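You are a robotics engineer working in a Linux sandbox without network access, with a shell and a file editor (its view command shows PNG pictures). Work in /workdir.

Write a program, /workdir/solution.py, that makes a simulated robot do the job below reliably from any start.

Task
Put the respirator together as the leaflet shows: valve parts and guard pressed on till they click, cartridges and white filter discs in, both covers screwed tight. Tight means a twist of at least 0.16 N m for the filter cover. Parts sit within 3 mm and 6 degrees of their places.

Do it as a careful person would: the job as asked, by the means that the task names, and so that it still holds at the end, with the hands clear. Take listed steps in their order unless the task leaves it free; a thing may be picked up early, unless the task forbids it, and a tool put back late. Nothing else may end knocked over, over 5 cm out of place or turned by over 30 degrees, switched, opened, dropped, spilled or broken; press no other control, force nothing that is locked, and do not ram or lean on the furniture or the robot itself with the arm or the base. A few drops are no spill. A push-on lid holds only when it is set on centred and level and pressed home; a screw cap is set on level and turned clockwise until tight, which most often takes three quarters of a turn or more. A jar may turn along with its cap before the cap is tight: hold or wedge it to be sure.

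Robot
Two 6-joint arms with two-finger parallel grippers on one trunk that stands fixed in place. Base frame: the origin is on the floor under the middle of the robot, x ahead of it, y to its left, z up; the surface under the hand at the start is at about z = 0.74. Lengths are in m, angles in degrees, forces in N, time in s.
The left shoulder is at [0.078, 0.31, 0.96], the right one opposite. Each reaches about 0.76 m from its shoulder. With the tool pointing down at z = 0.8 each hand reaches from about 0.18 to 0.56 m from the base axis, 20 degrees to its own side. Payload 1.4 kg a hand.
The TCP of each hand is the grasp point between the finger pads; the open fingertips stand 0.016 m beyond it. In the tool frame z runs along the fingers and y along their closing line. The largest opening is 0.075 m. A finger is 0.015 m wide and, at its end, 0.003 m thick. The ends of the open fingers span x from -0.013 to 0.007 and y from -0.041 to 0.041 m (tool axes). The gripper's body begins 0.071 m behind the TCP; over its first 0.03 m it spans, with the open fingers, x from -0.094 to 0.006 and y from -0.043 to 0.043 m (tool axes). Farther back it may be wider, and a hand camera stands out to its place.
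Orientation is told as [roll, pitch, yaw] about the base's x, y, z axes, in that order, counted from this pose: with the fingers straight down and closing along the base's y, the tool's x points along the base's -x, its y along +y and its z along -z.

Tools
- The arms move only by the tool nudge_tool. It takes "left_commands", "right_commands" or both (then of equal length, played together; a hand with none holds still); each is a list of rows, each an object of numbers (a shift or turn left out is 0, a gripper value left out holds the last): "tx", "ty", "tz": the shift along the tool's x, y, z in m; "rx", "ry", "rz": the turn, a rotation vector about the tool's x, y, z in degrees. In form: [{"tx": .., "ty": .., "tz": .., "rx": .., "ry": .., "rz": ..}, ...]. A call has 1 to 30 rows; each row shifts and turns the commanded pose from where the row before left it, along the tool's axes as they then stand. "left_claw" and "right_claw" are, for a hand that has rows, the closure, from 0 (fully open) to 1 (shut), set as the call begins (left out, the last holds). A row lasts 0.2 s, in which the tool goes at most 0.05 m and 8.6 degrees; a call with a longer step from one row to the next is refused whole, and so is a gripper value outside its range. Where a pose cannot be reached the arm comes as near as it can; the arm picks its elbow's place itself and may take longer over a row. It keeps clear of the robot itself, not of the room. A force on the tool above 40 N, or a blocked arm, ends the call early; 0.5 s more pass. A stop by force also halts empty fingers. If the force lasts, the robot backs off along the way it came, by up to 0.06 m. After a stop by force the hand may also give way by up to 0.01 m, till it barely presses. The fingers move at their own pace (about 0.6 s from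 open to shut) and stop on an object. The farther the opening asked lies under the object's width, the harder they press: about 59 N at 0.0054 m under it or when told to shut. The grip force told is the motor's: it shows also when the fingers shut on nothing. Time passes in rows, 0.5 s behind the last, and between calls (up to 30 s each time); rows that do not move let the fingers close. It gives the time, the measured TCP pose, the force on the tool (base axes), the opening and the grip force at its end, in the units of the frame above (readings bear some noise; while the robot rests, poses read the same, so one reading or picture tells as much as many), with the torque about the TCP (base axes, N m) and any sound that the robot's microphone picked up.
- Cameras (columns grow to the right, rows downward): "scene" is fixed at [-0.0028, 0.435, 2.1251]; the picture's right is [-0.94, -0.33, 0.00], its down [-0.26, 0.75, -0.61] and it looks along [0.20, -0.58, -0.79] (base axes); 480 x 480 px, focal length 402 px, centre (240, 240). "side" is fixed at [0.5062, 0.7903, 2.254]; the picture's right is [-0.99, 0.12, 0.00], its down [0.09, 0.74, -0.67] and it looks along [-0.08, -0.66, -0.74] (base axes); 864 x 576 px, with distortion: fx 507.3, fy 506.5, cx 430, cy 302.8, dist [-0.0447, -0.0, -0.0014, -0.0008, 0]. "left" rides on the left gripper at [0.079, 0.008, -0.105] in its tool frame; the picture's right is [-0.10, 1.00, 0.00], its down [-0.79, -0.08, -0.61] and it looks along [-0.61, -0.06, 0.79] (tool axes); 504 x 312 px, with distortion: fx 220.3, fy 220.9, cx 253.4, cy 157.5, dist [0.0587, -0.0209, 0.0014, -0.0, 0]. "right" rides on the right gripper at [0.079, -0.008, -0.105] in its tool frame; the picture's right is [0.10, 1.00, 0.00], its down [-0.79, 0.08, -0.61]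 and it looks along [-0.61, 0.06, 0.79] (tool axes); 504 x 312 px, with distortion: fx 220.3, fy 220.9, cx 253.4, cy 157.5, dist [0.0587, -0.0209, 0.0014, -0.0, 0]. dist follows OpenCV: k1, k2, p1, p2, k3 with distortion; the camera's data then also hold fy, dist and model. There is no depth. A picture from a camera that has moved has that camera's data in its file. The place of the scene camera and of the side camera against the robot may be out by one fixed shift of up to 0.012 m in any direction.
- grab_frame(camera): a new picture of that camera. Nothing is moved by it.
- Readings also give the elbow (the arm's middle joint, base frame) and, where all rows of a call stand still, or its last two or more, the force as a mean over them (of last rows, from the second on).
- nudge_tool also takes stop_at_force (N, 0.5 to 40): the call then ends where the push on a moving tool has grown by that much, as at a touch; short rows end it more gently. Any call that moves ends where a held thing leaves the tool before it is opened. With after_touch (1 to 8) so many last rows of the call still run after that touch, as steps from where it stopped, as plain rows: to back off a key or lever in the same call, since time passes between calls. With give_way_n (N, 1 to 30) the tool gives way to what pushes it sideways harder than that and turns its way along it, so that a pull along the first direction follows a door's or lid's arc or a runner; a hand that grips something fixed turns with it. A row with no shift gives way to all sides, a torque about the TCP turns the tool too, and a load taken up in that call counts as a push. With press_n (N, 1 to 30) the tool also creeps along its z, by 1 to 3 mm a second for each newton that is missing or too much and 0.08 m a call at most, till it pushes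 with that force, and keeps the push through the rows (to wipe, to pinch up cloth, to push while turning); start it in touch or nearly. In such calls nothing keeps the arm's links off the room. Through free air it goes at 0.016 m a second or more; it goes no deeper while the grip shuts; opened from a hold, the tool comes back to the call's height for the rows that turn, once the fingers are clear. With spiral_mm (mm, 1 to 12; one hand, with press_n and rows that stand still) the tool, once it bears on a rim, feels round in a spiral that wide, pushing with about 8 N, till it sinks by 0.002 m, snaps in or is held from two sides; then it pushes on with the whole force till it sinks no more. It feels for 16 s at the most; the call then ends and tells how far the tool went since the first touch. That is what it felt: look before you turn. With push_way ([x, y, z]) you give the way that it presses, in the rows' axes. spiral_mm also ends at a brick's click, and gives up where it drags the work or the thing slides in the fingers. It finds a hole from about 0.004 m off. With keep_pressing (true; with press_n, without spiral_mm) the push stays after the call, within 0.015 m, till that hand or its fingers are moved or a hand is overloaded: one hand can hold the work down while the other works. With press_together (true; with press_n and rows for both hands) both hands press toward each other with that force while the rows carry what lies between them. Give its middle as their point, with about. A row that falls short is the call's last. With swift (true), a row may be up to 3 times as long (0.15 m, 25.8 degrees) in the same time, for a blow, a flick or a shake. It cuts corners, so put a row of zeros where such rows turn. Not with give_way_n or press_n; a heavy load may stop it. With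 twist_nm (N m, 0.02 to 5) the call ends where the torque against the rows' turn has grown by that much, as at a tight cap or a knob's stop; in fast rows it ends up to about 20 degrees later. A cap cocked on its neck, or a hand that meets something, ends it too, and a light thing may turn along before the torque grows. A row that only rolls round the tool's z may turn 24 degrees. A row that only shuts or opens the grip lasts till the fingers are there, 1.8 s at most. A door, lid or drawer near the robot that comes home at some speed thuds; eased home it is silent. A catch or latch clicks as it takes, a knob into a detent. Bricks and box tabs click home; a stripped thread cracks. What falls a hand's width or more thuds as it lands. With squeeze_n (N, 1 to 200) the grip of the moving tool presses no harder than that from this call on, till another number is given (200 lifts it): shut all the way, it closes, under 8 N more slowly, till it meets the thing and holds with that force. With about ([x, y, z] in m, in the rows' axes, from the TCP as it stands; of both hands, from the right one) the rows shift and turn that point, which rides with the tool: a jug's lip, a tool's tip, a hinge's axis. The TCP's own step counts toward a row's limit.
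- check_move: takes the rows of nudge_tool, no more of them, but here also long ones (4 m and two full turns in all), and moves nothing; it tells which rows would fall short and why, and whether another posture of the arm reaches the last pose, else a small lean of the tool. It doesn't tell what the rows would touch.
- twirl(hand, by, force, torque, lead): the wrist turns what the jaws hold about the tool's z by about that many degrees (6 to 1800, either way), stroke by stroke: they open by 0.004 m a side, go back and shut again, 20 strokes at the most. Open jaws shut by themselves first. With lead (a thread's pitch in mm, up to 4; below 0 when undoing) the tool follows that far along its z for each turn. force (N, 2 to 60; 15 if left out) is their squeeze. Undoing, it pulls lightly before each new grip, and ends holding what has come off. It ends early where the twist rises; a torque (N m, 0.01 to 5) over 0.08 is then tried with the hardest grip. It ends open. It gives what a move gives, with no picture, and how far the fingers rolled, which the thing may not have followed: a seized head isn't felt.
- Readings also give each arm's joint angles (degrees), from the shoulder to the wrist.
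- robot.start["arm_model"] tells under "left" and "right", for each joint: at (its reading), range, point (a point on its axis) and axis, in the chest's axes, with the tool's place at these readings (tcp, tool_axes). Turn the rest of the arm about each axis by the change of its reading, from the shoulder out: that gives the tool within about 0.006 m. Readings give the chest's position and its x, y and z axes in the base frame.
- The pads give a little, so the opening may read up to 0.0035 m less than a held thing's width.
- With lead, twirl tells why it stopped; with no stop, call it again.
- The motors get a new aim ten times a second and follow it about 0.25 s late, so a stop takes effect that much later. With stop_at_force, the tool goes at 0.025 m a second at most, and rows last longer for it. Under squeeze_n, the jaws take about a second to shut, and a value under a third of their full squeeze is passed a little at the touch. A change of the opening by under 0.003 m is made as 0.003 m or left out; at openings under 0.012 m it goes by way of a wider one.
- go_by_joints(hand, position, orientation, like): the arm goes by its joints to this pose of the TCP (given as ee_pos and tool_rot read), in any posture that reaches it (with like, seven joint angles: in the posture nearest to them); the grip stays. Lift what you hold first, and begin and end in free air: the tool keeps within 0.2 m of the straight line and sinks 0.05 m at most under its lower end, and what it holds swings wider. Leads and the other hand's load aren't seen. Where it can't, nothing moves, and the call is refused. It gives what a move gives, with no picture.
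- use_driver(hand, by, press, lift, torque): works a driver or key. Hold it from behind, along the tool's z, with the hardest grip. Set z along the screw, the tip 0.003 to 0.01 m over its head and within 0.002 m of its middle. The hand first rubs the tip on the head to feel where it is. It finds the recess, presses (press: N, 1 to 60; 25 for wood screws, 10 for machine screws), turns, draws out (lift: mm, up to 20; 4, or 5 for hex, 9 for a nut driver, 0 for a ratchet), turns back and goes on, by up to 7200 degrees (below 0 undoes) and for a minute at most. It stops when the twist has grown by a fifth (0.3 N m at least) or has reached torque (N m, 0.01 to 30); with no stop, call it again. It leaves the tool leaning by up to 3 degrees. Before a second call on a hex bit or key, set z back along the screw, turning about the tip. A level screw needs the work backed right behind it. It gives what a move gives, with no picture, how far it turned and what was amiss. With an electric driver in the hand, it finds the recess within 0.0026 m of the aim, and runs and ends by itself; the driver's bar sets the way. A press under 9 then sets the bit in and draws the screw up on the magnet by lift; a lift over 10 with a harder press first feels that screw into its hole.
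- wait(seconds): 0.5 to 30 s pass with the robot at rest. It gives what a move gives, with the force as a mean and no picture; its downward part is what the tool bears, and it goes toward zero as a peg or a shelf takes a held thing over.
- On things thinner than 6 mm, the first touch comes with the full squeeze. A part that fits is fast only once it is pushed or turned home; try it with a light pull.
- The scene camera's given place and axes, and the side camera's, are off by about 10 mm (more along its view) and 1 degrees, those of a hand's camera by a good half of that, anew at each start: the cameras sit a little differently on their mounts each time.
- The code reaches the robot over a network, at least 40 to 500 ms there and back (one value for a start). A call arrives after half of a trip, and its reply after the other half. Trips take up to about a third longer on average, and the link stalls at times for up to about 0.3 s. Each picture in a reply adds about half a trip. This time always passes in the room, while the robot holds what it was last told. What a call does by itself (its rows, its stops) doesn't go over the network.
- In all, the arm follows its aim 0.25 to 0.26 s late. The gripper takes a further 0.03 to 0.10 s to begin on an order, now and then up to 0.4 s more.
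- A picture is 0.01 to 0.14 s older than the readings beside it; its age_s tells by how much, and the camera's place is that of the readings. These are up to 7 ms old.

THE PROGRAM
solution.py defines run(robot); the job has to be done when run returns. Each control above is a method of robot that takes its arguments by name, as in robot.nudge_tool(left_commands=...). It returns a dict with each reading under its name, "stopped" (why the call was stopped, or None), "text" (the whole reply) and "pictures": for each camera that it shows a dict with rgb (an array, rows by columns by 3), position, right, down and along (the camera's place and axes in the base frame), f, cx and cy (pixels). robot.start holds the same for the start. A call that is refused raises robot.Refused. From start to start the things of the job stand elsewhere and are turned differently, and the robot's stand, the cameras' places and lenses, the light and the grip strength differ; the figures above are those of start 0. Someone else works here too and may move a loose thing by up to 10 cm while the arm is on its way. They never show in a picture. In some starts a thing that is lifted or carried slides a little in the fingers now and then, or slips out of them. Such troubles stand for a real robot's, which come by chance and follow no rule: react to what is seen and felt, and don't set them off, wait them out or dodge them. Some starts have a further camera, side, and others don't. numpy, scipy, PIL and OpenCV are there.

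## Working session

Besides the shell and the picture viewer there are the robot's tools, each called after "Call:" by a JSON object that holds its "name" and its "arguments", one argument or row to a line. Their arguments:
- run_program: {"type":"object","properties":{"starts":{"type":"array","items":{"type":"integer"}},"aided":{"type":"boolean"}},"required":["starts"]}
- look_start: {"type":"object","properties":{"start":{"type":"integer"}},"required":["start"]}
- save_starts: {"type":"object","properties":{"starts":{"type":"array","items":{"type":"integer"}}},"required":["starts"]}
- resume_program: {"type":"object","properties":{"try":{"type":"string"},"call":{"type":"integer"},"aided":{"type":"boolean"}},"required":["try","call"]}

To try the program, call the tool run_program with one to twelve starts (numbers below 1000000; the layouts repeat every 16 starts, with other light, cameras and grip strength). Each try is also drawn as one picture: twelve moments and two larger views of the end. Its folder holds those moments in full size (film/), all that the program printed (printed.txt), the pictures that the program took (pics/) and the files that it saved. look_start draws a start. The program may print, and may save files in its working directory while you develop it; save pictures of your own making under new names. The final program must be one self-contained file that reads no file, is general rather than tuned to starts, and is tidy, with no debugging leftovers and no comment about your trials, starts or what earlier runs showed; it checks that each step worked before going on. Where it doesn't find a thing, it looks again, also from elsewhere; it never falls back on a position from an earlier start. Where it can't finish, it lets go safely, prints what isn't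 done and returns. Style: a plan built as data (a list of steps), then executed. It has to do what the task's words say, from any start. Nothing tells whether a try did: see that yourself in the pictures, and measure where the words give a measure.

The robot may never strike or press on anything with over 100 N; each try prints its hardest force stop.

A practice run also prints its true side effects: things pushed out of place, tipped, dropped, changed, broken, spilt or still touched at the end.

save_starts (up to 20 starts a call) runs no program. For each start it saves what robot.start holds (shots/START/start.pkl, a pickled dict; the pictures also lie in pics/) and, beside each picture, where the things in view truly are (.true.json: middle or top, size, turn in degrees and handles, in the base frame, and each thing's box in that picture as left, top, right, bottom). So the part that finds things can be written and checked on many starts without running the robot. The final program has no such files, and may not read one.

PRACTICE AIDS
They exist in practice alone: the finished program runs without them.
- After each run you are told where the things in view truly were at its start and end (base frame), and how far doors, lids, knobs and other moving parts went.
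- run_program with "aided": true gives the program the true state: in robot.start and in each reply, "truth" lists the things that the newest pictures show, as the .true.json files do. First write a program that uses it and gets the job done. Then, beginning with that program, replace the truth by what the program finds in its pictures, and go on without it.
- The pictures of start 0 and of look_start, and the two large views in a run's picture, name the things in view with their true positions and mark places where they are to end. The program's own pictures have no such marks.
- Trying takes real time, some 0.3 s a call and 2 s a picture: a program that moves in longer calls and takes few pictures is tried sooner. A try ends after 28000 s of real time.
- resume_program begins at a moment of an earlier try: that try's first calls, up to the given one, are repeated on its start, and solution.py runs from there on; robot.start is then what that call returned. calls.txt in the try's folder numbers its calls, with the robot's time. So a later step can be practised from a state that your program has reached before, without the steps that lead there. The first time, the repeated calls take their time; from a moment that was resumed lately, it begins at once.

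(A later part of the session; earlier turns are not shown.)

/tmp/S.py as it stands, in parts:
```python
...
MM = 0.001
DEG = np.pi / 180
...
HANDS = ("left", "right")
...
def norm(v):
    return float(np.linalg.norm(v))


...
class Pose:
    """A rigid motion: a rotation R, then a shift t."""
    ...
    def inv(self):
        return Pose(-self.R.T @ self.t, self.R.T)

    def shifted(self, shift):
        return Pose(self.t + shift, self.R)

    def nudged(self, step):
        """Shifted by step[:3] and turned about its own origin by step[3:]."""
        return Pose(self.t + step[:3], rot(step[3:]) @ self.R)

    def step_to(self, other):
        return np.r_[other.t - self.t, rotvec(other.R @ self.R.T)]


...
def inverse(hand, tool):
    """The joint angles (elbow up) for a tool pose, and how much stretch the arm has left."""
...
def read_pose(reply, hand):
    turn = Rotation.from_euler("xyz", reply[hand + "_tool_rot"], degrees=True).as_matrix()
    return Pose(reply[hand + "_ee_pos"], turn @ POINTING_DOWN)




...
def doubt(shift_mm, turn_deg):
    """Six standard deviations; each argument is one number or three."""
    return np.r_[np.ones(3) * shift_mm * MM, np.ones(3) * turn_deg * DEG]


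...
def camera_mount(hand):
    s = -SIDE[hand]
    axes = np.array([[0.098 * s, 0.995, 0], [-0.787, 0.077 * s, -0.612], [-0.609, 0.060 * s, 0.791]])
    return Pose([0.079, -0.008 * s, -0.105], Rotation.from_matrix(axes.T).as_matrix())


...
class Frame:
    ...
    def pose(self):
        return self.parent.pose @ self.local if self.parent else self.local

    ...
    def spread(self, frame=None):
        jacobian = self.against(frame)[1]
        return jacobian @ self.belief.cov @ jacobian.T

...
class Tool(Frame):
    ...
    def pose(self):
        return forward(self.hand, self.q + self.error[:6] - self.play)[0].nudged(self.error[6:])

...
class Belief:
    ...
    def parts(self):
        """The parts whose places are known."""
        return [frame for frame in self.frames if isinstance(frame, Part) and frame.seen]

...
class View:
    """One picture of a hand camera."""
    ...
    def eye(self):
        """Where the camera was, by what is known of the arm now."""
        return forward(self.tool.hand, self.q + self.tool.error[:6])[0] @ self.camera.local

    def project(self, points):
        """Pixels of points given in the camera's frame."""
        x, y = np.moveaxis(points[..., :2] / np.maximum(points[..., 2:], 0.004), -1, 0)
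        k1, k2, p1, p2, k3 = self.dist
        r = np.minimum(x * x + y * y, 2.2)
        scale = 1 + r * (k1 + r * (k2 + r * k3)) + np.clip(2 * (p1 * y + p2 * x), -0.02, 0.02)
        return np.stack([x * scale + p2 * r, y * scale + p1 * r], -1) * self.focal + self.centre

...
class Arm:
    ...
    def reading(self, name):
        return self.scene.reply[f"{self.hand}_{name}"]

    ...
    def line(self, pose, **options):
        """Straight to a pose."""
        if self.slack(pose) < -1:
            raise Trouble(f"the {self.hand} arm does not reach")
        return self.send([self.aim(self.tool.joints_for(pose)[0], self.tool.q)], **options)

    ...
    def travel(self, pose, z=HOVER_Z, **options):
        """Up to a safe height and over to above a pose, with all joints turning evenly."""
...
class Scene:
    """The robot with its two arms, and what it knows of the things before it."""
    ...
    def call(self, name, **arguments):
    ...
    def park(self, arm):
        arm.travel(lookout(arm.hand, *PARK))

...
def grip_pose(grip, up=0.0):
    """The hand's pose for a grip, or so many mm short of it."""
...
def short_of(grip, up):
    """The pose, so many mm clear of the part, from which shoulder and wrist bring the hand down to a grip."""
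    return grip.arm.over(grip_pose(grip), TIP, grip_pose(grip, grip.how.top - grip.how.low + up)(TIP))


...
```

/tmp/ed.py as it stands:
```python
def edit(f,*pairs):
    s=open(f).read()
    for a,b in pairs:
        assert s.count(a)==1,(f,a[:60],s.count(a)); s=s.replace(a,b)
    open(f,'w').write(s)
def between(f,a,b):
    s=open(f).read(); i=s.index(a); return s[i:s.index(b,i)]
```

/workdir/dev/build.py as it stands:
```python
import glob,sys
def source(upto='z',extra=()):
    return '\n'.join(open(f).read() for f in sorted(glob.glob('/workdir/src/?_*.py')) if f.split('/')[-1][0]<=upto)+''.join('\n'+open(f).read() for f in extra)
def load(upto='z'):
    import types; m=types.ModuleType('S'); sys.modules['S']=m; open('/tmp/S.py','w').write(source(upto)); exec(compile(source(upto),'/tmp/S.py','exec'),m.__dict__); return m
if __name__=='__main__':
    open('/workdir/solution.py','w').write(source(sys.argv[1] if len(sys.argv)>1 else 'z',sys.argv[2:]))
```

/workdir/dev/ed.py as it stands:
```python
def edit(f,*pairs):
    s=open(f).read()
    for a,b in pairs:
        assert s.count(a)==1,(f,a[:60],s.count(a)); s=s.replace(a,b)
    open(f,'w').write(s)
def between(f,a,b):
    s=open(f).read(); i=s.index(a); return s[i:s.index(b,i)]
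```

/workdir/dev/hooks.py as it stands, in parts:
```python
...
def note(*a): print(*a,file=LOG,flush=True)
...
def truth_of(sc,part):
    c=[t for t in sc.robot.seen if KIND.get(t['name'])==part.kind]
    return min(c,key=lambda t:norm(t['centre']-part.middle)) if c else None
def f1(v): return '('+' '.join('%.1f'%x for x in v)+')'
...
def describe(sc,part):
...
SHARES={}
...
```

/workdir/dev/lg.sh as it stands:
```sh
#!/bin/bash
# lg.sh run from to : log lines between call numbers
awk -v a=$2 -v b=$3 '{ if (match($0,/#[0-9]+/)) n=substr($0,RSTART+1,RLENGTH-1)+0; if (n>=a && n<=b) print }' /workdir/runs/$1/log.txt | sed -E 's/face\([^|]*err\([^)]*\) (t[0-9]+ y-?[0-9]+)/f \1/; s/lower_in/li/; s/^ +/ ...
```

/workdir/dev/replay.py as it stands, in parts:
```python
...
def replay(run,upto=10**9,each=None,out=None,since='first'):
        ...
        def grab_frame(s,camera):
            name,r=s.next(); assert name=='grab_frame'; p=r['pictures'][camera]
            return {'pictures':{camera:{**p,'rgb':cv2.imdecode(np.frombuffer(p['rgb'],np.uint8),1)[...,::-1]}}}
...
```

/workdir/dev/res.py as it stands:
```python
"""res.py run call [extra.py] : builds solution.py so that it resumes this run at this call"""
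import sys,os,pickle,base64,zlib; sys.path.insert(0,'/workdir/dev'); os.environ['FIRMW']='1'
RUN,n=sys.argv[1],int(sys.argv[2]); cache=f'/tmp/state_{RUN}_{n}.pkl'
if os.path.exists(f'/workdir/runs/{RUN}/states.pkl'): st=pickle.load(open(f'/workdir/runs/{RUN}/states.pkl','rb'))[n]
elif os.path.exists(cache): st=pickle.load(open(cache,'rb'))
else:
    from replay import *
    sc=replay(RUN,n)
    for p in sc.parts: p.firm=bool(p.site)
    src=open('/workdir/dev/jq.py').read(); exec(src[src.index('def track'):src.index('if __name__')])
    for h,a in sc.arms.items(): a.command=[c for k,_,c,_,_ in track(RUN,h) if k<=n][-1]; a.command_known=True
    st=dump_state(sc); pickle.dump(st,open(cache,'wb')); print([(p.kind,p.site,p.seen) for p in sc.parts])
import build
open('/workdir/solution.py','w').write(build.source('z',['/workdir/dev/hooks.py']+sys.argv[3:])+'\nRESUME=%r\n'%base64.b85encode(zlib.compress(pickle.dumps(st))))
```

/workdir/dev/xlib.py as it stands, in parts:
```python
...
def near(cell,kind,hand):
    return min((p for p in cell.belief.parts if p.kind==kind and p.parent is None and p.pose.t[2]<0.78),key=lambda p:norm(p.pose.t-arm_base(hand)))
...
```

```bash
cd /workdir; export OMP_NUM_THREADS=1; python3 dev/wh3.py 044_start{40,43,44,45,46,47,33,36}; for r in 40 41; do echo "=== $r"; grep -E '^(>>|!!)|heard|REFUSED|END' runs/044_start$r/log.txt | grep -vE 'snap|lower_in|press_home' | cut -c1-150 | tail -32 | head -16; done
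```

```text
044_start40 1.2 1.7 1.7 1.7 1.7 1.7 1.7 1.7 1.7 | 0.4 0.5 0.5 0.5 0.5 0.5 0.5 0.5 0.5
044_start43 0.7 1.4 0.5 0.9 1.8 0.7 1.2 | 1.2 1.1 1.1 0.4 1.1 1.4 1.5
044_start44 1.7 0.7 1.5 2.4 2.4 2.4 2.4 | 1.1 1.5 1.4 1.9 1.9 1.9 1.9
044_start45 1.1 2.5 4.0 3.6 4.2 | 1.0 1.1 0.7 0.3 0.7
044_start46 0.7 1.5 1.5 0.7 0.5 | 0.2 0.7 3.0 3.7 3.4
044_start47 2.5 1.9 1.9 1.5 2.2 | 2.0 2.0 1.1 1.6 1.8
044_start33 0.6 0.6 0.6 0.4 1.1 0.9 | 0.5 2.2 2.2 0.5 1.5 1.2
044_start36 1.9 0.6 1.9 1.8 2.0 | 1.8 0.9 0.8 1.1 1.0
=== 40
>> #739 recover  t=1098 real=1305
>> #739 fit set the other cover on t=1098 real=1305
>> #746 take right cover lean 16 turn 0 cost 7.5 t=1122 real=1319
!! #748 take: the filter cover has moved
!! #748 fit: the filter cover has moved
>> #748 recover  t=1127 real=1322
>> #748 fit set the other cover on t=1127 real=1322
>> #755 take right cover lean 16 turn 0 cost 7.5 t=1150 real=1336
!! #757 take: the filter cover has moved
!! #757 fit: the filter cover has moved
>> #757 recover  t=1155 real=1339
>> #757 fit set the other cover on t=1155 real=1339
>> #764 take right cover lean 16 turn 0 cost 7.5 t=1178 real=1352
!! #766 take: the filter cover has moved
!! #766 fit: the filter cover has moved
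>> #766 recover  t=1183 real=1356
=== 41
>> #359 take right blue lean -2 turn -40 cost 48.2 t=509 real=577
>> #418 fit put one cartridge in t=594 real=682
>> #419 take right cartridge lean 8 turn 0 cost 5.6 t=594 real=683
!! #422 take: the right arm stopped: right hand out of reach, approached as far as the arm can
!! #422 fit: the right arm stopped: right hand out of reach, approached as far as the arm can
>> #422 recover  t=603 real=687
>> #425 fit put one cartridge in t=608 real=690
>> #426 take right cartridge lean 8 turn 0 cost 5.6 t=608 real=692
!! #429 take: the right arm stopped: right hand out of reach, approached as far as the arm can
!! #429 fit: the right arm stopped: right hand out of reach, approached as far as the arm can
>> #429 recover  t=614 real=694
>> #432 fit put one cartridge in t=619 real=697
>> #433 take right cartridge lean 8 turn 0 cost 5.6 t=619 real=699
!! #436 take: the right arm stopped: right hand out of reach, approached as far as the arm can
!! #436 fit: the right arm stopped: right hand out of reach, approached as far as the arm can
>> #436 recover  t=624 real=702
```

```bash
cd /workdir && dev/lg.sh 044_start40 1 30 160 | tail -8; dev/lg.sh 044_start40 728 760 170; dev/lg.sh 044_start41 419 423 260; ls runs/044_start40/*.jpg
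```

```text
#18 search r fa2/0 co5/0 co0/0 ca5/0 ca1/0 wh3/0 wh0/0 bl3/0 bl2/0 or3/0 gu2/0 se3/0
#20 search r fa3/0 co6/0 co1/0 ca5/0 ca2/0 wh4/0 wh1/0 bl4/0 bl3/0 or4/0 gu3/0 se4/0
#22 search r fa4/0 co7/0 co1/0 ca6/0 ca2/0 wh5/0 wh1/0 bl4/0 bl4/0 or4/0 gu3/0 se5/0
#24 search r fa5/0 co8/0 co1/0 ca7/0 ca2/0 wh5/0 wh1/0 bl4/0 bl5/0 or4/0 gu3/0 se5/0
#26 search r fa6/0 co8/0 co2/0 ca7/0 ca2/0 wh5/0 wh1/0 bl4/0 bl6/0 or4/0 gu3/0 se5/0
#28 search r fa7/0 co8/0 co3/0 ca7/0 ca2/0 wh5/0 wh2/0 bl4/0 bl6/0 or4/0 gu3/0 se5/0
>> #28 fit press the valve seat into the small port t=58 real=44
>> #29 take right seat lean 12 turn 0 cost 6.4 t=58 real=46
 #728 catch_thread F(-1.5 1.4 3.4) Tz 0.02 moved(-0.3 -0.1 -0.3) yaw -0 w68.7 g8
#729 catch_thread:1704 l f t0 y105 s71 | cove on(0.1 1.3 75.8) t0.8 true(-0.5 0.8 75.5) t0 y271 s90 F(-1 1 3) w68.7
 #730 sweep F(1.7 -0.7 2.3) Tz 0.06 moved(0.3 1.6 -0.7) yaw -43 w68.7 g9
 #731 relax F(-1.7 0.6 -0.1) Tz 0.00 moved(0.1 -0.1 0.4) yaw 0
#733 leave_on:1727 l f t0 y105 s78 | cove on(0.9 -0.2 77.3) t0.2 true(-0.8 -0.2 74.5) t0 y228 s93 F(-0 1 -0) w75.1
#735 leave_on:1729 l f t0 y105 s81 | cove on(0.7 -0.3 77.2) t0.4 true(-0.8 -0.2 74.5) t0 y228 s94 F(-1 1 -3) w75.1
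>> #735 fit set the other cover on t=1087 real=1298
>> #737 take right cover lean 16 turn 0 cost 7.5 t=1093 real=1301
#739 take:1547 r cove(540 -435 760) t9 err(-26 -13 -2) t9 s9!,9!,14! | cove on(-0.0 -0.0 76.0) t0.0 true(-0.8 -0.2 74.5) t0 y228 s-,- F(-11 3 -3) w74.5
!! #739 take: the filter cover has moved
!! #739 fit: the filter cover has moved
>> #739 recover  t=1098 real=1305
>> #739 fit set the other cover on t=1098 real=1305
#741 search r fa178/0 co35/1
#744 search l fa179/0 co36/0
>> #746 take right cover lean 16 turn 0 cost 7.5 t=1122 real=1319
#748 take:1547 r cove(540 -435 760) t9 err(-26 -13 -2) t9 s14!,14!,15! | cove on(-0.1 -0.1 75.5) t0.3 true(-0.8 -0.2 74.5) t0 y228 s-,- F(-10 3 -3) w74.5
!! #748 take: the filter cover has moved
!! #748 fit: the filter cover has moved
>> #748 recover  t=1127 real=1322
>> #748 fit set the other cover on t=1127 real=1322
#750 search r fa180/0 co36/1
#753 search l fa181/0 co37/0
>> #755 take right cover lean 16 turn 0 cost 7.5 t=1150 real=1336
#757 take:1547 r cove(540 -435 760) t9 err(-26 -13 -2) t9 s9!,9!,10! | cove on(-0.2 -0.2 75.3) t0.4 true(-0.8 -0.2 74.5) t0 y228 s-,- F(-11 3 -3) w74.8
!! #757 take: the filter cover has moved
!! #757 fit: the filter cover has moved
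>> #757 recover  t=1155 real=1339
>> #757 fit set the other cover on t=1155 real=1339
#759 search r fa182/0 co37/1
>> #419 take right cartridge lean 8 turn 0 cost 5.6 t=594 real=683
#421 take:1547 r cart(246 -278 761) t1 err(2 3 0) t0 s95 F(3 1 1) w71.3
 #422 nudge_tool {'right hand out of reach, approached as far as the arm can': "row 2 (row 2: the arm would meet the robot's body; short by 0.023 m and 1.0 degrees)"}
!! #422 take: the right arm stopped: right hand out of reach, approached as far as the arm can
!! #422 fit: the right arm stopped: right hand out of reach, approached as far as the arm can
>> #422 recover  t=603 real=687
runs/044_start40/v0739.jpg
runs/044_start40/v0748.jpg
runs/044_start40/v0757.jpg
runs/044_start40/v0766.jpg
runs/044_start40/v0775.jpg
runs/044_start40/v0784.jpg
runs/044_start40/v0793.jpg
```

```bash
cd /workdir && for r in 42 44; do echo "=== $r"; grep -E '^(>>|!!)|heard|REFUSED|END' runs/044_start$r/log.txt | grep -vE 'recover|!! #[0-9]+ fit' | cut -c1-130 | tail -$((r==42?30:22)); done
```

```text
=== 42
   #352 nudge_tool {'heard': 'snap'}
>> #358 fit press a blue disc onto the pin in one cup t=584 real=579
>> #361 take left facepiece lean 10 turn 35 cost 0.4 t=592 real=584
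>> #388 put_down (365 15 822) t=624 real=615
>> #418 take left blue lean 18 turn -29 cost 6.8 t=657 real=702
   #431 go_by_joints {'heard': 'pop'}
>> #440 lower_in second cup in hand(0.9 -0.2 22.0)(-18 -0 -54) t=685 real=745
!! #443 lower_in: the facepiece has moved
>> #443 fit press a blue disc onto the pin in one cup t=690 real=753
>> #462 put_down (365 124 770) t=741 real=814
>> #480 take right blue lean 18 turn -10 cost 6.1 t=770 real=850
>> #502 lower_in first cup in hand(4.0 -0.2 17.5)(-21 -0 -53) t=800 real=875
!! #532 lower_in: the facepiece has moved
>> #533 fit press a blue disc onto the pin in one cup t=835 real=934
>> #546 put_down (419 -260 764) t=862 real=968
>> #561 take right blue lean 18 turn 0 cost 5.9 t=884 real=997
>> #580 lower_in first cup in hand(0.9 -0.3 18.4)(-19 -0 -54) t=907 real=1021
>> #623 press_home  t=949 real=1087
!! #633 press_home: the blue valve disc did not click
>> #634 fit press a blue disc onto the pin in one cup t=972 real=1142
>> #647 put_down (415 -260 764) t=1000 real=1181
>> #664 take right blue lean 18 turn 0 cost 5.9 t=1023 real=1213
>> #683 lower_in first cup in hand(2.6 -0.3 18.4)(-20 0 -54) t=1046 real=1233
>> #729 press_home  t=1092 real=1297
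   #738 nudge_tool {'heard': 'snap'}
>> #744 fit press a blue disc onto the pin in the other cup t=1118 real=1354
>> #744 fit press a blue disc onto the pin in the other cup t=1118 real=1354
>> #744 fit press a blue disc onto the pin in the other cup t=1118 real=1354
!! ABORTED
END real=1355 calls=744
=== 44
>> #667 fit lay a white disc on one cartridge t=755 real=906
>> #669 take right white lean 10 turn 0 cost 6.4 t=762 real=911
>> #689 lower_in first cup in hand(0.6 -0.6 14.0)(-8 3 -57) t=781 real=929
>> #710 fit lay a white disc on the other cartridge t=801 real=951
>> #712 take left white lean 10 turn 0 cost 7.3 t=806 real=954
>> #729 lower_in second cup in hand(1.7 0.0 14.5)(-10 1 -56) t=824 real=970
>> #751 fit set one cover on t=845 real=995
>> #752 take left cover lean 8 turn 0 cost 7.3 t=845 real=996
>> #778 lower_in second cup in hand(1.4 -0.1 25.3)(-8 0 -57) t=870 real=1016
>> #853 catch_thread  t=922 real=1104
>> #861 fit set one cover on t=932 real=1122
>> #863 take right cover lean 8 turn 0 cost 6.9 t=939 real=1127
>> #886 lower_in first cup in hand(-0.4 -0.1 26.2)(-8 -0 -57) t=963 real=1154
!! #888 lower_in: the facepiece has moved
>> #888 fit set one cover on t=965 real=1160
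>> #972 fit set one cover on t=1134 real=1504
>> #974 put_down (416 -270 774) t=1138 real=1512
!! #1069 put_down: the filter cover has moved
>> #1069 fit set one cover on t=1217 real=1721
>> #1148 fit set one cover on t=1374 real=1835
!! ABORTED
END real=1949 calls=1228
```

```bash
cd /workdir && export OMP_NUM_THREADS=1; cat > dev/t52.py <<'EOF'
"""t52.py run since upto part_index : history of a loose part's estimate"""
from replay import *
run,since,upto,ix=sys.argv[1],sys.argv[2],int(sys.argv[3]),int(sys.argv[4]); since=since if since=='first' else int(since); last=[None]
_l=Scene.look
def look(sc,arm,search=False):
    SHARES.clear(); r=_l(sc,arm,search); p=sc.parts[ix]
    if p.seen and (last[0] is None or norm(p.middle-last[0])>0.002 or r[p] is False):
        last[0]=p.middle; print('#%d'%sc.robot.n,arm.hand[0],describe(sc,p),SHARES.get(p),'n',len(sc.view.found.get(p,[])),'dist %.2f'%norm(sc.view.eye.t-p.middle),'sd',f1(np.sqrt(np.diag(p.spread()))[:3]*1000),p.seen,p.missed)
    return r
Scene.look=look
replay(run,upto,None,None,since)
EOF
python3 - <<'EOF'
import pickle,numpy as np
st=pickle.load(open('/workdir/runs/044_start40/states.pkl','rb'))
for k,d in list(st.items())[1:14]: print(k,[np.round(f['local'][1]*1000).tolist() for f in d['fr'] if f.get('kind')=='cover'])
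EOF
```

```text
28 [[522.0, 239.0, 743.0], [540.0, -428.0, 747.0]]
94 [[523.0, 238.0, 742.0], [538.0, -431.0, 746.0]]
150 [[522.0, 237.0, 741.0], [538.0, -431.0, 746.0]]
247 [[523.0, 237.0, 741.0], [537.0, -431.0, 746.0]]
363 [[523.0, 237.0, 742.0], [536.0, -432.0, 746.0]]
403 [[523.0, 238.0, 742.0], [537.0, -432.0, 745.0]]
462 [[524.0, 238.0, 742.0], [539.0, -432.0, 745.0]]
514 [[524.0, 238.0, 742.0], [539.0, -432.0, 745.0]]
568 [[523.0, 237.0, 741.0], [538.0, -433.0, 745.0]]
616 [[523.0, 237.0, 741.0], [538.0, -434.0, 744.0]]
668 [[523.0, 237.0, 741.0], [538.0, -434.0, 744.0]]
735 [[48.0, 10.0, 76.0], [538.0, -433.0, 744.0]]
739 [[48.0, 10.0, 76.0], [538.0, -433.0, 744.0]]
```

```bash
cd /workdir && export OMP_NUM_THREADS=1; python3 dev/t52.py 044_start40 first 95 2 | head -20; dev/lg.sh 044_start40 29 42 150 | grep -v trim | head -4; grep -E '^#[0-9]+ take:' runs/044_start40/log.txt | awk '{k=substr($4,1,4); if (k!=l) print; l=k}' | cut -c1-100
```

```text
#20 r cove(543 -430 760) t10 err(-23 -8 -2) t9 None n 60 dist 0.58 sd (5.9 4.6 3.6) 1 0
#24 r cove(545 -430 760) t10 err(-21 -8 -2) t9 ['-', '-'] n 0 dist 0.43 sd (5.5 4.4 3.6) 1 0
#26 r cove(542 -430 764) t9 err(-24 -8 2) t9 ['97'] n 122 dist 0.30 sd (2.0 2.1 1.1) 2 0
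#33 r cove(542 -431 762) t10 err(-24 -9 0) t9 ['-', '-'] n 0 dist 0.46 sd (1.6 1.9 0.9) 3 0
>> #29 take right seat lean 12 turn 0 cost 6.4 t=58 real=46
#31 take:1547 r seat(308 -30 763) t1 err(-17 -5 2) t0 s98 F(-4 -4 -1) w45.8
#33 take:1550 r seat(308 -30 763) t1 err(-17 -5 2) t0 s100 F(-0 0 2) w45.8
#35 take:1550 r seat(308 -30 763) t1 err(-17 -5 2) t0 s100 F(-4 -3 1) w45.8
#31 take:1547 r seat(308 -30 763) t1 err(-17 -5 2) t0 s98 F(-4 -4 -1) w45.8
#97 take:1547 r oran(301 -106 754) t0 err(-19 -6 0) t0 s100 F(4 2 1) w27.0
#153 take:1547 r guar(304 -182 765) t0 err(-21 -7 0) t0 s98 F(3 3 1) w55.1
#251 take:1547 r face(418 -129 787) t1 y-177 err(-20 -10 -0) t0 y-176 s78 F(4 3 1) w74.8
#295 take:1547 r blue(276 -250 755) t0 err(-23 -7 1) t0 s100 F(3 1 2) w26.7
#465 take:1547 l cart(507 117 759) t0 err(-13 -10 -2) t0 s96 F(-10 4 -4) w70.8
#571 take:1547 r whit(345 -375 762) t2 err(-25 -10 4) t0 s100 F(4 -1 1) w69.6
#671 take:1547 l cove(523 239 757) t8 err(-11 -11 -5) t9 s97 F(-7 0 -2) w74.5
```

View /workdir/runs/044_start40/v0739.jpg

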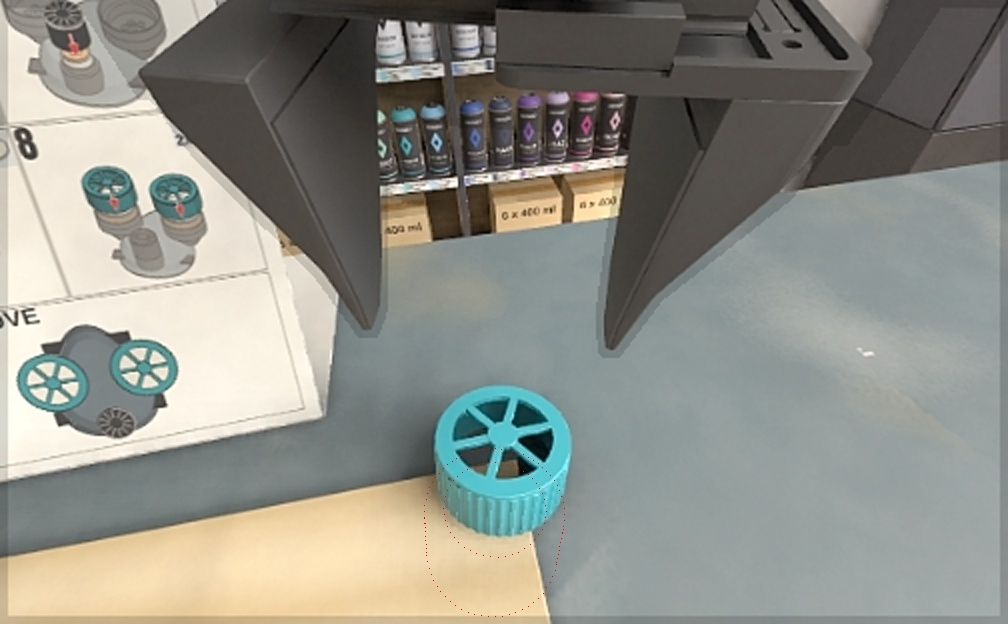

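```bash
cd /workdir && export OMP_NUM_THREADS=1; cat > dev/t53.py <<'EOF'
"""t53.py run from to : joint readings"""
import sys,pickle; sys.path.insert(0,'/workdir/dev'); import build; S=build.load('z'); from S import *
np.set_printoptions(precision=1,suppress=True,linewidth=200)
L=[x for x in pickle.load(open(f'/workdir/runs/{sys.argv[1]}/log.pkl','rb')) if 'refused' not in x[2]]; h=sys.argv[4]
for n in range(int(sys.argv[2]),int(sys.argv[3])+1):
    nm,kw,r=L[n]
    if h+'_ee_pos' in r: print(n,nm,{k:(len(v) if isinstance(v,list) else v) for k,v in kw.items()},np.array(r[h+'_joint angles']),inverse(h,read_pose(r,h))[0]/DEG,np.array(r[h+'_ee_pos'])*1000,r[h+'_ft_force'],r[h+'_torque'])
    else: print(n,nm,r.get('text','')[:200] if nm=='check_move' else {c:p['age_s'] for c,p in r['pictures'].items()})
EOF
python3 dev/t53.py 044_start40 735 748 right; python3 - <<'EOF'
import pickle,numpy as np
st=pickle.load(open('/workdir/runs/044_start40/states.pkl','rb'))
for f in st[735]['fr'][:4]:
    if 'error' in f: print(f['hand'],np.round(np.degrees(f['error'][:6]),1))
EOF
```

```text
735 grab_frame {'left': 0.027}
736 nudge_tool {'left_commands': 21} [-27.4  -4.9   0.  107.4  71.5  89.3 -28.5] [-27.4  -4.8 107.4  71.6  89.3 -28.5] [ 260.8 -425.6  985.1] [2.1, 0.3, 0.1] [-0.01, 0.0, 0.02]
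737 check_move every row is in reach
738 nudge_tool {'right_commands': 18, 'right_claw': 0.0} [-15.8  58.9   0.   30.3  73.4  85.5  -0.6] [-15.8  58.8  30.5  73.3  85.5  -0.6] [ 563.6 -429.8  918. ] [-11.0, 2.7, -2.3] [-0.09, -0.1, 0.03]
739 grab_frame {'right': 0.041}
740 nudge_tool {'right_commands': 24, 'right_claw': 1.0} [39.8 30.1  0.  70.8 67.4 91.6 23.5] [39.8 30.1 70.9 67.4 91.6 23.5] [369.3 -25.6 956.7] [3.4, 2.2, -0.3] [0.0, 0.06, 0.05]
741 grab_frame {'right': 0.029}
742 nudge_tool {'right_commands': 20} [-26.7  -4.8   0.  107.3  71.2  89.2 -27.9] [-26.7  -4.8 107.4  71.2  89.2 -27.8] [ 263.9 -422.9  984.9] [3.7, -0.7, 2.3] [-0.05, -0.02, -0.06]
743 nudge_tool {'left_commands': 19, 'left_claw': 1.0} [-26.8  -4.8   0.  107.4  71.2  89.2 -27.9] [-26.8  -4.8 107.4  71.3  89.1 -27.8] [ 263.6 -422.9  984.7] [3.5, -0.6, 1.5] [-0.03, 0.02, -0.04]
744 grab_frame {'left': 0.02}
745 nudge_tool {'left_commands': 19} [-26.8  -4.8   0.  107.4  71.2  89.1 -27.9] [-26.8  -4.8 107.5  71.2  89.1 -27.8] [ 263.4 -422.9  984.6] [2.8, 0.1, 0.1] [-0.06, 0.03, -0.03]
746 check_move every row is in reach
747 nudge_tool {'right_commands': 17, 'right_claw': 0.0} [-15.8  59.6   0.   31.2  73.6  85.5  -0.6] [-15.8  59.6  31.2  73.7  85.5  -0.7] [ 559.3 -428.1  907.5] [-7.8, 1.3, -5.0] [-0.04, 0.0, 0.03]
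748 grab_frame {'right': 0.018}
left [ 1.9  0.7 -0.2  2.4  1.8 -0.5]
right [-1.3  0.4  0.7  4.7  0.9 -0.2]
```

```bash
cd /workdir && cat dev/x_far.py | head -40; grep -hE 'FAR|VAR|px' runs/04[0-2]_start24/log.txt | cut -c1-200 | head -40
```

```text
def xrun(robot):
    sc=Scene(robot); find(sc,None); arm=sc.arms['right']
    b=min((p for p in sc.parts if p.kind=='blue'),key=lambda p:norm(p.pose.t[:2]-[0.6,-0.08])); note(describe(sc,b))
    def probe(tag):
        out=[]
        for k in range(3):
            r=robot.grab_frame(camera='right'); picture=r['pictures']['right']
            v=View(arm.tool,picture,[a.tool for a in sc.arms.values()])
            u=v.project(v.camera.pose.inv()(b.middle))
            im=v.rgb; m=(im[...,2]-im[...,0]>50)&(im[...,2]-im[...,1]>30); yy,xx=np.nonzero(m)
            near=np.hypot(xx-u[0],yy-u[1])<60
            out.append('age %.3f pitch %.2f z %.1f px %s'%(picture['age_s'],np.degrees(np.arcsin(picture['along'][2])),1000*picture['position'][2],f1([xx[near].mean(),yy[near].mean()]) if near.sum()>10 else '-'))
        note(tag,'t',sc.reply['time'],' | '.join(out))
    sc.park(sc.arms['left'])
    for still in (1,1,2,3,5):
      for i,q in enumerate(([28.9,32,71,52.7,95.8,16.7],[21.1,57.2,35.8,60.8,80.4,.9])):
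        q=np.array(q)*DEG; start=arm.tool.q; count=int(np.abs(q-start).max()/(6*DEG))+1
        arm.send([forward('right',start+(q-start)*j/count)[0] for j in range(1,count)]+[arm.aim(q,start)],opening=0.027,still=still)
        probe('p%d still %d'%(i,still))
_run=xrun
p0 still 1 t 52.1 age 0.028 pitch -26.83 z 1011.1 px (250.3 77.3) | age 0.019 pitch -26.83 z 1011.1 px (250.3 77.4) | age 0.038 pitch -26.82 z 1011.1 px (250.4 77.3)
p1 still 1 t 56.1 age 0.026 pitch -26.42 z 969.3 px (240.4 63.0) | age 0.021 pitch -25.47 z 972.5 px (240.7 37.6) | age 0.023 pitch -25.46 z 972.5 px (240.7 37.6)
p0 still 1 t 60.2 age 0.048 pitch -26.47 z 1016.1 px (249.5 65.4) | age 0.020 pitch -26.88 z 1014.7 px (250.8 77.1) | age 0.048 pitch -26.88 z 1014.7 px (250.7 77.2)
p1 still 1 t 64.2 age 0.040 pitch -24.95 z 972.3 px (241.6 52.7) | age 0.038 pitch -24.90 z 972.5 px (241.7 33.5) | age 0.023 pitch -24.89 z 972.6 px (241.8 33.1)
p0 still 2 t 68.3 age 0.038 pitch -26.70 z 1014.9 px (250.4 71.4) | age 0.020 pitch -27.11 z 1013.7 px (251.3 78.4) | age 0.018 pitch -27.10 z 1013.7 px (251.2 78.5)
p1 still 2 t 72.5 age 0.041 pitch -25.42 z 970.3 px (241.1 40.7) | age 0.049 pitch -24.92 z 972.0 px (241.3 33.9) | age 0.024 pitch -24.91 z 972.0 px (241.4 33.8)
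p0 still 3 t 76.9 age 0.033 pitch -27.12 z 1013.8 px (250.3 78.2) | age 0.035 pitch -27.13 z 1013.8 px (250.4 78.2) | age 0.027 pitch -27.13 z 1013.8 px (250.4 78.4)
p1 still 3 t 81.3 age 0.030 pitch -24.44 z 974.1 px (241.1 29.8) | age 0.038 pitch -24.41 z 974.1 px (241.2 29.2) | age 0.033 pitch -24.41 z 974.1 px (241.3 29.1)
p0 still 5 t 86.0 age 0.023 pitch -27.12 z 1015.5 px (250.2 78.0) | age 0.035 pitch -27.13 z 1015.5 px (250.1 78.0) | age 0.043 pitch -27.14 z 1015.5 px (250.2 78.1)
p1 still 5 t 90.8 age 0.020 pitch -24.66 z 975.7 px (241.3 30.5) | age 0.025 pitch -24.65 z 975.7 px (241.2 30.4) | age 0.024 pitch -24.65 z 975.7 px (241.3 30.4)
```

```bash
cd /workdir && cat > dev/x_far2.py <<'EOF'
def take(sc,grip):
    arm,b=grip.arm,grip.part
    def probe(tag,n=6):
        for k in range(n):
            r=sc.robot.grab_frame(camera='right'); picture=r['pictures']['right']
            v=View(arm.tool,picture,[a.tool for a in sc.arms.values()]); u=v.project(v.camera.pose.inv()(b.middle))
            t=truth_of(sc,b)
            note(tag,k,'t',r.get('time'),'age %.3f pitch %.2f z %.1f'%(picture['age_s'],np.degrees(np.arcsin(picture['along'][2])),1000*picture['position'][2]),'pred',f1(u),'box',t.get('box'))
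            if k%2: sc.call('wait',seconds=0.5); note('     ',arm.reading('joint angles'),arm.reading('ft_force'))
    sc.park(sc.arms['left'])
    arm.travel(grip_pose(grip),opening=0.075); note('     ',arm.reading('joint angles'),arm.reading('ft_force')); probe('A')
    sc.park(arm); arm.travel(grip_pose(grip),pace=0.5); note('     ',arm.reading('joint angles'),arm.reading('ft_force')); probe('B',4)
    arm.line(short_of(grip,35)); note('     ',arm.reading('joint angles'),arm.reading('ft_force')); probe('C',4)
    raise KeyboardInterrupt
EOF
python3 dev/res.py 044_start40 735 dev/x_far2.py; python3 - <<'EOF'
import pickle
L=pickle.load(open('/workdir/runs/044_start40/log.pkl','rb'))
r=[x for x in L if x[0]=='grab_frame'][-1][2]; print(r.keys(), r['truth'][0])
EOF
```

```text
dict_keys(['stopped', 'text', 'taken', 'truth', 'pictures']) {'name': 'respirator facepiece', 'centre': [0.437, -0.003, 0.787], 'size': [0.16, 0.143, 0.078], 'yaw': 105.0, 'tilt': 0, 'foot_top_z': [0.748, 0.826]}
```

```bash
cd /workdir && python3 - <<'EOF'
import sys; sys.path.insert(0,'dev')
from ed import *
edit('dev/x_far2.py',("            t=truth_of(sc,b)\n","            im=v.rgb; yy,xx=np.nonzero((im[...,1]-im[...,0]>60)&(im[...,2]-im[...,0]>60)); near=np.hypot(xx-u[0],yy-u[1])<90\n"),
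("'box',t.get('box'))","'seen',f1([xx[near].mean(),yy[near].mean()]) if near.sum()>10 else '-')"))
EOF
python3 dev/res.py 044_start40 735 dev/x_far2.py
```

```text
(no output)
```

Call:
{"name": "resume_program", "arguments": {
  "try": "044_start40",
  "call": 735,
  "aided": true
}}

```text
start 40: the program ran to its end; ended at 1133 s after 27 calls; force stops 0; side effects: none; picture: runs/045_start40/film.png
truly, at the start (base frame, m): respirator facepiece middle [0.443, -0.118, 0.787], turned -178.0 degrees; filter cartridge middle [0.52, 0.127, 0.761], turned -48.0 degrees; white filter disc middle [0.37, 0.165, 0.758], turned -90.0 degrees; filter cartridge middle [0.277, -0.37, 0.761], turned 174.0 degrees; white filter disc middle [0.37, -0.365, 0.758], turned -90.0 degrees; valve seat middle [0.325, -0.025, 0.761], turned -90.0 degrees; orange valve disc middle [0.32, -0.1, 0.754], turned -90.0 degrees; valve guard middle [0.325, -0.175, 0.765], turned -90.0 degrees; blue valve disc middle [0.299, -0.243, 0.754], turned 105.0 degrees; filter cover middle [0.534, 0.25, 0.762], turned 47.0 degrees; blue valve disc middle [0.577, -0.078, 0.752], turned 105.0 degrees; filter cover middle [0.566, -0.422, 0.762], turned 96.0 degrees; respirator board middle [0.42, -0.1, 0.748], turned -90.0 degrees; respirator leaflet middle [0.713, -0.103, 0.873], turned -88.0 degrees
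truly, at the end (base frame, m): respirator facepiece middle [0.437, -0.003, 0.787], turned 105.0 degrees; filter cartridge middle [0.415, 0.04, 0.827], turned -65.0 degrees; white filter disc middle [0.415, 0.039, 0.843], turned -114.0 degrees; filter cartridge middle [0.439, -0.053, 0.827], turned -129.0 degrees; white filter disc middle [0.439, -0.052, 0.843], turned -41.0 degrees; valve seat middle [0.487, 0.01, 0.811], turned 176.0 degrees; orange valve disc middle [0.487, 0.01, 0.821], turned 155.0 degrees; valve guard middle [0.487, 0.01, 0.815], turned -172.0 degrees; blue valve disc middle [0.439, -0.052, 0.808], turned 70.0 degrees; filter cover middle [0.415, 0.04, 0.839], turned -27.0 degrees; blue valve disc middle [0.415, 0.04, 0.808], turned 180.0 degrees; filter cover middle [0.566, -0.422, 0.762], turned 96.0 degrees; respirator leaflet middle [0.713, -0.103, 0.873], turned -88.0 degrees; respirator board middle [0.42, -0.1, 0.748], turned -90.0 degrees
ABORTED
```

```bash
cd /workdir && grep -vE '^(>>|resumed)' runs/045_start40/log.txt | cut -c1-150
```

```text
      [-15.8, 59.0, 0.0, 30.3, 73.4, 85.5, -0.3] [-9.8, 2.5, -2.5]
A 0 t None age 0.017 pitch -34.53 z 992.9 pred (255.5 50.8) seen (248.4 85.7)
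A 1 t None age 0.017 pitch -34.08 z 993.9 pred (255.5 50.8) seen (249.6 59.2)
      [-15.8, 59.0, 0.0, 29.8, 73.3, 85.4, -0.3] [-9.7, 2.5, -2.5]
A 2 t None age 0.047 pitch -34.04 z 993.9 pred (255.8 46.5) seen (249.5 59.0)
A 3 t None age 0.021 pitch -34.03 z 993.9 pred (255.8 46.5) seen (249.8 58.7)
      [-15.8, 59.1, 0.0, 29.8, 73.3, 85.4, -0.3] [-9.7, 2.4, -1.5]
A 4 t None age 0.028 pitch -34.01 z 993.9 pred (255.7 46.2) seen (249.1 58.7)
A 5 t None age 0.018 pitch -34.00 z 993.9 pred (255.7 46.2) seen (249.3 58.5)
      [-15.7, 59.1, 0.0, 29.7, 73.3, 85.4, -0.3] [-9.1, 2.0, -2.3]
      [-15.8, 58.4, 0.0, 30.7, 73.5, 85.6, -0.5] [-12.7, 2.2, -3.0]
B 0 t None age 0.039 pitch -34.00 z 997.2 pred (256.4 49.8) seen (250.5 58.0)
B 1 t None age 0.036 pitch -33.99 z 997.2 pred (256.4 49.8) seen (250.4 58.1)
      [-15.8, 58.4, 0.0, 30.2, 73.4, 85.6, -0.5] [-11.8, 3.0, -2.2]
B 2 t None age 0.020 pitch -33.98 z 997.2 pred (256.4 45.8) seen (250.4 58.0)
B 3 t None age 0.020 pitch -33.97 z 997.1 pred (256.4 45.8) seen (250.4 57.9)
      [-15.7, 58.5, 0.0, 30.1, 73.5, 85.6, -0.5] [-11.3, 2.2, -3.9]
      [-15.6, 62.3, 0.0, 46.1, 57.2, 86.1, -0.6] [11.4, -3.4, 0.4]
C 0 t None age 0.016 pitch -37.94 z 899.7 pred (259.5 111.4) seen (251.6 118.6)
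C 1 t None age 0.026 pitch -37.94 z 899.7 pred (259.5 111.4) seen (251.9 118.8)
      [-15.6, 62.2, 0.0, 46.5, 57.2, 86.1, -0.6] [11.0, -3.6, -0.1]
C 2 t None age 0.033 pitch -37.94 z 899.8 pred (259.0 115.3) seen (252.0 118.9)
C 3 t None age 0.033 pitch -37.94 z 899.8 pred (259.0 115.3) seen (250.9 118.6)
      [-15.5, 62.2, 0.0, 46.6, 57.2, 86.1, -0.6] [11.0, -3.6, 0.3]
!! ABORTED
END real=1177 calls=27
```

```bash
cd /workdir && export OMP_NUM_THREADS=1; cat > dev/t54.py <<'EOF'
import sys,pickle,re; sys.path.insert(0,'/workdir/dev'); import build; S=build.load('z'); from S import *
np.set_printoptions(precision=2,suppress=True,linewidth=200)
cam=lambda p:Pose(p['position'],Rotation.from_matrix(np.array([p['right'],p['down'],p['along']]).T).as_matrix())
D={}
for d in sys.argv[1:]:
    L=[x for x in pickle.load(open(f'/workdir/runs/{d}/log.pkl','rb')) if 'refused' not in x[2]]; st=L[0][2]
    who={int(m[1]):m[2] for m in re.finditer(r'^#(\d+) (\w+)',open(f'/workdir/runs/{d}/log.txt').read(),re.M)}
    M={h:read_pose(st,h).inv()@cam(st['pictures'][h]) for h in HANDS}; last=st; ln=''
    if d==sys.argv[1]: print({k:v for k,v in st['pictures']['left'].items() if k!='rgb'})
    for n,(nm,kw,r) in enumerate(L):
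        if 'left_ee_pos' in r: last,ln=r,nm
        elif nm=='grab_frame':
            h=kw['camera']; s=read_pose(last,h).step_to(cam(r['pictures'][h])@M[h].inv()); D.setdefault((who.get(n),ln),[]).append((norm(s[:3])/MM,norm(s[3:])/DEG))
for k,v in D.items():
    v=np.array(v); print(k,len(v),'mm pct 50/90/99',np.percentile(v[:,0],[50,90,99]),'deg',np.percentile(v[:,1],[50,90,99]))
EOF
python3 dev/t54.py 044_start{33,36,45,46,47}
```

```text
{'position': array([0.19, 0.06, 1.09]), 'right': array([0.1 , 0.99, 0.  ]), 'down': array([ 0.78, -0.08,  0.62]), 'along': array([ 0.62, -0.06, -0.78]), 'f': 220.3, 'cx': 253.4, 'cy': 157.5, 'fy': 220.9, 'dist': array([ 0.06, -0.02,  0.  , -0.  ,  0.  ]), 'model': 'radial', 'age_s': 0.025}
('search', 'nudge_tool') 65 mm pct 50/90/99 [0.35 0.55 0.67] deg [0.07 0.11 0.13]
('take', 'nudge_tool') 343 mm pct 50/90/99 [0.53 1.09 1.47] deg [0.08 0.13 0.16]
('take_aim', 'nudge_tool') 24 mm pct 50/90/99 [0.56 1.05 1.76] deg [0.08 0.11 0.13]
('take_aim', 'go_by_joints') 385 mm pct 50/90/99 [0.76 1.59 2.44] deg [0.1  0.17 0.49]
('come_round', 'go_by_joints') 119 mm pct 50/90/99 [0.85 1.71 2.29] deg [0.1  0.17 0.34]
('lower_in', 'nudge_tool') 168 mm pct 50/90/99 [0.6  0.99 1.34] deg [0.09 0.13 0.17]
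('lower_in', 'go_by_joints') 154 mm pct 50/90/99 [0.67 1.1  1.43] deg [0.1  0.15 0.18]
('descend', 'go_by_joints') 93 mm pct 50/90/99 [0.62 1.09 1.56] deg [0.09 0.13 0.23]
('leave_on', 'nudge_tool') 112 mm pct 50/90/99 [0.58 1.13 1.71] deg [0.09 0.13 0.15]
('put_down', 'nudge_tool') 36 mm pct 50/90/99 [0.69 1.12 1.4 ] deg [0.1  0.12 0.16]
('catch_thread', 'nudge_tool') 10 mm pct 50/90/99 [0.7  0.94 0.97] deg [0.11 0.12 0.14]
('tighten', 'nudge_tool') 10 mm pct 50/90/99 [1.11 1.47 2.34] deg [0.1  0.16 0.21]
('set_fork', 'nudge_tool') 30 mm pct 50/90/99 [1.33 1.78 2.02] deg [0.14 0.2  0.24]
('stroke', 'nudge_tool') 50 mm pct 50/90/99 [1.15 1.69 2.17] deg [0.1  0.18 0.26]
('tighten', 'go_by_joints') 10 mm pct 50/90/99 [0.78 1.45 2.11] deg [0.1  0.2  0.32]
```

```bash
cd /workdir && export OMP_NUM_THREADS=1; cat > dev/t54.py <<'EOF'
import sys,pickle,re; sys.path.insert(0,'/workdir/dev'); import build; S=build.load('z'); from S import *
np.set_printoptions(precision=2,suppress=True,linewidth=200)
cam=lambda p:Pose(p['position'],Rotation.from_matrix(np.array([p['right'],p['down'],p['along']]).T).as_matrix())
D={}
for d in sys.argv[1:]:
    L=[x for x in pickle.load(open(f'/workdir/runs/{d}/log.pkl','rb')) if 'refused' not in x[2]]; st=L[0][2]
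    who={int(m[1]):m[2] for m in re.finditer(r'^#(\d+) (\w+)',open(f'/workdir/runs/{d}/log.txt').read(),re.M)}
    last=st; ln=''; X={h:[] for h in HANDS}
    for n,(nm,kw,r) in enumerate(L):
        if 'left_ee_pos' in r: last,ln=r,nm
        elif nm=='grab_frame':
            h=kw['camera']; X[h].append((n,ln,read_pose(last,h),cam(r['pictures'][h]))); p=r['pictures'][h]
    if d==sys.argv[1]: print(p['position'].tolist(),p['along'].tolist(),last[h+'_ee_pos'],last[h+'_tool_rot'])
    for h in HANDS:
        M0=camera_mount(h); s=np.array([M0.step_to(a.inv()@b) for _,_,a,b in X[h]]); M=M0.nudged(np.median(s,0)); print(d,h,np.median(s,0)/doubt(1,1),'mad',np.median(abs(s-np.median(s,0)),0)/doubt(1,1),'start',M0.step_to(read_pose(st,h).inv()@cam(st['pictures'][h]))/doubt(1,1))
        for n,ln,a,b in X[h]:
            e=a.step_to(b@M.inv()); D.setdefault((who.get(n),ln),[]).append((norm(e[:3])/MM,norm(e[3:])/DEG))
for k,v in D.items():
    v=np.array(v); print(k,len(v),'mm pct 50/90/99',np.percentile(v[:,0],[50,90,99]),'deg',np.percentile(v[:,1],[50,90,99]))
EOF
python3 dev/t54.py 044_start{33,36,45}
```

```text
[0.3665, -0.1447, 0.9713] [0.2188, 0.6437, -0.7333] [0.236, -0.4199, 0.9848] [-0.4, -0.2, -5.1]
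044_start33 left [ 0.66 -1.19  0.22 -0.01 -0.01  0.07] mad [0.25 0.18 0.14 0.03 0.03 0.03] start [ 1.35 -0.97  0.3  -0.05 -0.04  0.03]
044_start33 right [-0.12  0.95 -0.08  0.03 -0.04  0.1 ] mad [0.25 0.17 0.14 0.03 0.03 0.02] start [ 0.25  1.07 -0.33 -0.03 -0.05  0.15]
044_start36 left [-0.06  0.57  0.39 -0.03  0.02 -0.04] mad [0.21 0.19 0.11 0.03 0.03 0.03] start [-0.56  0.    0.34 -0.09  0.01  0.02]
044_start36 right [ 0.35 -0.37 -0.13 -0.03 -0.03  0.01] mad [0.21 0.19 0.12 0.03 0.03 0.02] start [ 0.02 -0.55 -0.36 -0.07  0.05  0.05]
044_start45 left [ 0.96 -0.96  0.14  0.04 -0.07 -0.02] mad [0.24 0.29 0.14 0.03 0.04 0.03] start [ 1.36 -0.71  0.37  0.05 -0.01 -0.06]
044_start45 right [-0.42  0.85  0.02  0.08  0.   -0.  ] mad [0.17 0.2  0.13 0.03 0.03 0.03] start [-0.2   1.15 -0.01  0.09 -0.08  0.06]
('search', 'nudge_tool') 38 mm pct 50/90/99 [0.51 0.71 0.91] deg [0.06 0.08 0.09]
('take', 'nudge_tool') 200 mm pct 50/90/99 [0.38 0.72 1.19] deg [0.05 0.08 0.1 ]
('take_aim', 'go_by_joints') 238 mm pct 50/90/99 [0.54 1.45 3.15] deg [0.07 0.14 0.66]
('come_round', 'go_by_joints') 70 mm pct 50/90/99 [0.73 1.59 2.57] deg [0.08 0.16 0.26]
('lower_in', 'nudge_tool') 102 mm pct 50/90/99 [0.26 0.45 0.73] deg [0.05 0.08 0.09]
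('lower_in', 'go_by_joints') 100 mm pct 50/90/99 [0.3  0.57 0.82] deg [0.06 0.09 0.12]
('descend', 'go_by_joints') 57 mm pct 50/90/99 [0.35 0.62 1.21] deg [0.05 0.1  0.22]
('leave_on', 'nudge_tool') 68 mm pct 50/90/99 [0.28 0.62 1.13] deg [0.06 0.08 0.11]
('take_aim', 'nudge_tool') 14 mm pct 50/90/99 [0.35 0.65 0.79] deg [0.06 0.09 0.11]
('catch_thread', 'nudge_tool') 6 mm pct 50/90/99 [0.32 0.45 0.46] deg [0.05 0.09 0.09]
('tighten', 'nudge_tool') 6 mm pct 50/90/99 [1.1  1.3  1.37] deg [0.07 0.11 0.12]
('stroke', 'nudge_tool') 30 mm pct 50/90/99 [1.21 1.37 1.42] deg [0.07 0.13 0.18]
('tighten', 'go_by_joints') 6 mm pct 50/90/99 [0.45 1.18 1.71] deg [0.08 0.22 0.32]
('set_fork', 'nudge_tool') 18 mm pct 50/90/99 [0.96 1.25 1.36] deg [0.08 0.14 0.16]
('put_down', 'nudge_tool') 18 mm pct 50/90/99 [0.33 0.59 0.67] deg [0.05 0.08 0.09]
```

```bash
cd /workdir && export OMP_NUM_THREADS=1; python3 - <<'EOF'
import sys; sys.path.insert(0,'dev')
from ed import *
edit('dev/t54.py',("""        for n,ln,a,b in X[h]:
""","""        A=np.vstack([np.c_[a.R,np.eye(3)] for _,_,a,b in X[h]]); y=np.concatenate([b.t-a.t for _,_,a,b in X[h]]); w=np.ones(len(y))
        for _ in range(8): c=np.linalg.lstsq(A*w[:,None],y*w,rcond=None)[0]; w=1/np.sqrt(1+((A@c-y)/2e-4)**2)
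        print('   mount',(c[:3]-M0.t)/MM,'shift',c[3:]/MM); M=Pose(c[:3],M.R)
        for n,ln,a,b in X[h]:
            b=b.shifted(-c[3:])
"""))
EOF
python3 dev/t54.py 044_start{33,36,45} | grep -v mad
```

```text
[0.3665, -0.1447, 0.9713] [0.2188, 0.6437, -0.7333] [0.236, -0.4199, 0.9848] [-0.4, -0.2, -5.1]
   mount [ 0.22 -0.23  0.17] shift [-0.92 -0.63 -0.12]
   mount [0.19 0.22 0.15] shift [-0.12  0.82  0.3 ]
   mount [ 0.22 -0.19  0.33] shift [0.74 0.46 0.07]
   mount [0.21 0.23 0.32] shift [ 0.06 -0.72  0.38]
   mount [ 0.28 -0.25  0.25] shift [-1.01 -0.27 -0.05]
   mount [0.27 0.24 0.1 ] shift [0.23 0.9  0.25]
('search', 'nudge_tool') 38 mm pct 50/90/99 [0.24 0.39 0.48] deg [0.06 0.08 0.09]
('take', 'nudge_tool') 200 mm pct 50/90/99 [0.24 0.39 0.49] deg [0.05 0.08 0.1 ]
('take_aim', 'go_by_joints') 238 mm pct 50/90/99 [0.33 0.97 3.21] deg [0.07 0.14 0.66]
('come_round', 'go_by_joints') 70 mm pct 50/90/99 [0.28 0.79 1.7 ] deg [0.08 0.16 0.26]
('lower_in', 'nudge_tool') 102 mm pct 50/90/99 [0.24 0.4  0.55] deg [0.05 0.08 0.09]
('lower_in', 'go_by_joints') 100 mm pct 50/90/99 [0.27 0.55 0.89] deg [0.06 0.09 0.12]
('descend', 'go_by_joints') 57 mm pct 50/90/99 [0.3  0.58 1.17] deg [0.05 0.1  0.22]
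('leave_on', 'nudge_tool') 68 mm pct 50/90/99 [0.24 0.41 0.5 ] deg [0.06 0.08 0.11]
('take_aim', 'nudge_tool') 14 mm pct 50/90/99 [0.18 0.37 0.48] deg [0.06 0.09 0.11]
('catch_thread', 'nudge_tool') 6 mm pct 50/90/99 [0.32 0.37 0.4 ] deg [0.05 0.09 0.09]
('tighten', 'nudge_tool') 6 mm pct 50/90/99 [0.23 0.4  0.43] deg [0.07 0.11 0.12]
('stroke', 'nudge_tool') 30 mm pct 50/90/99 [0.27 0.43 0.6 ] deg [0.07 0.13 0.18]
('tighten', 'go_by_joints') 6 mm pct 50/90/99 [0.23 1.18 2.  ] deg [0.08 0.22 0.32]
('set_fork', 'nudge_tool') 18 mm pct 50/90/99 [0.26 0.43 0.47] deg [0.08 0.14 0.16]
('put_down', 'nudge_tool') 18 mm pct 50/90/99 [0.21 0.35 0.48] deg [0.05 0.08 0.09]
```

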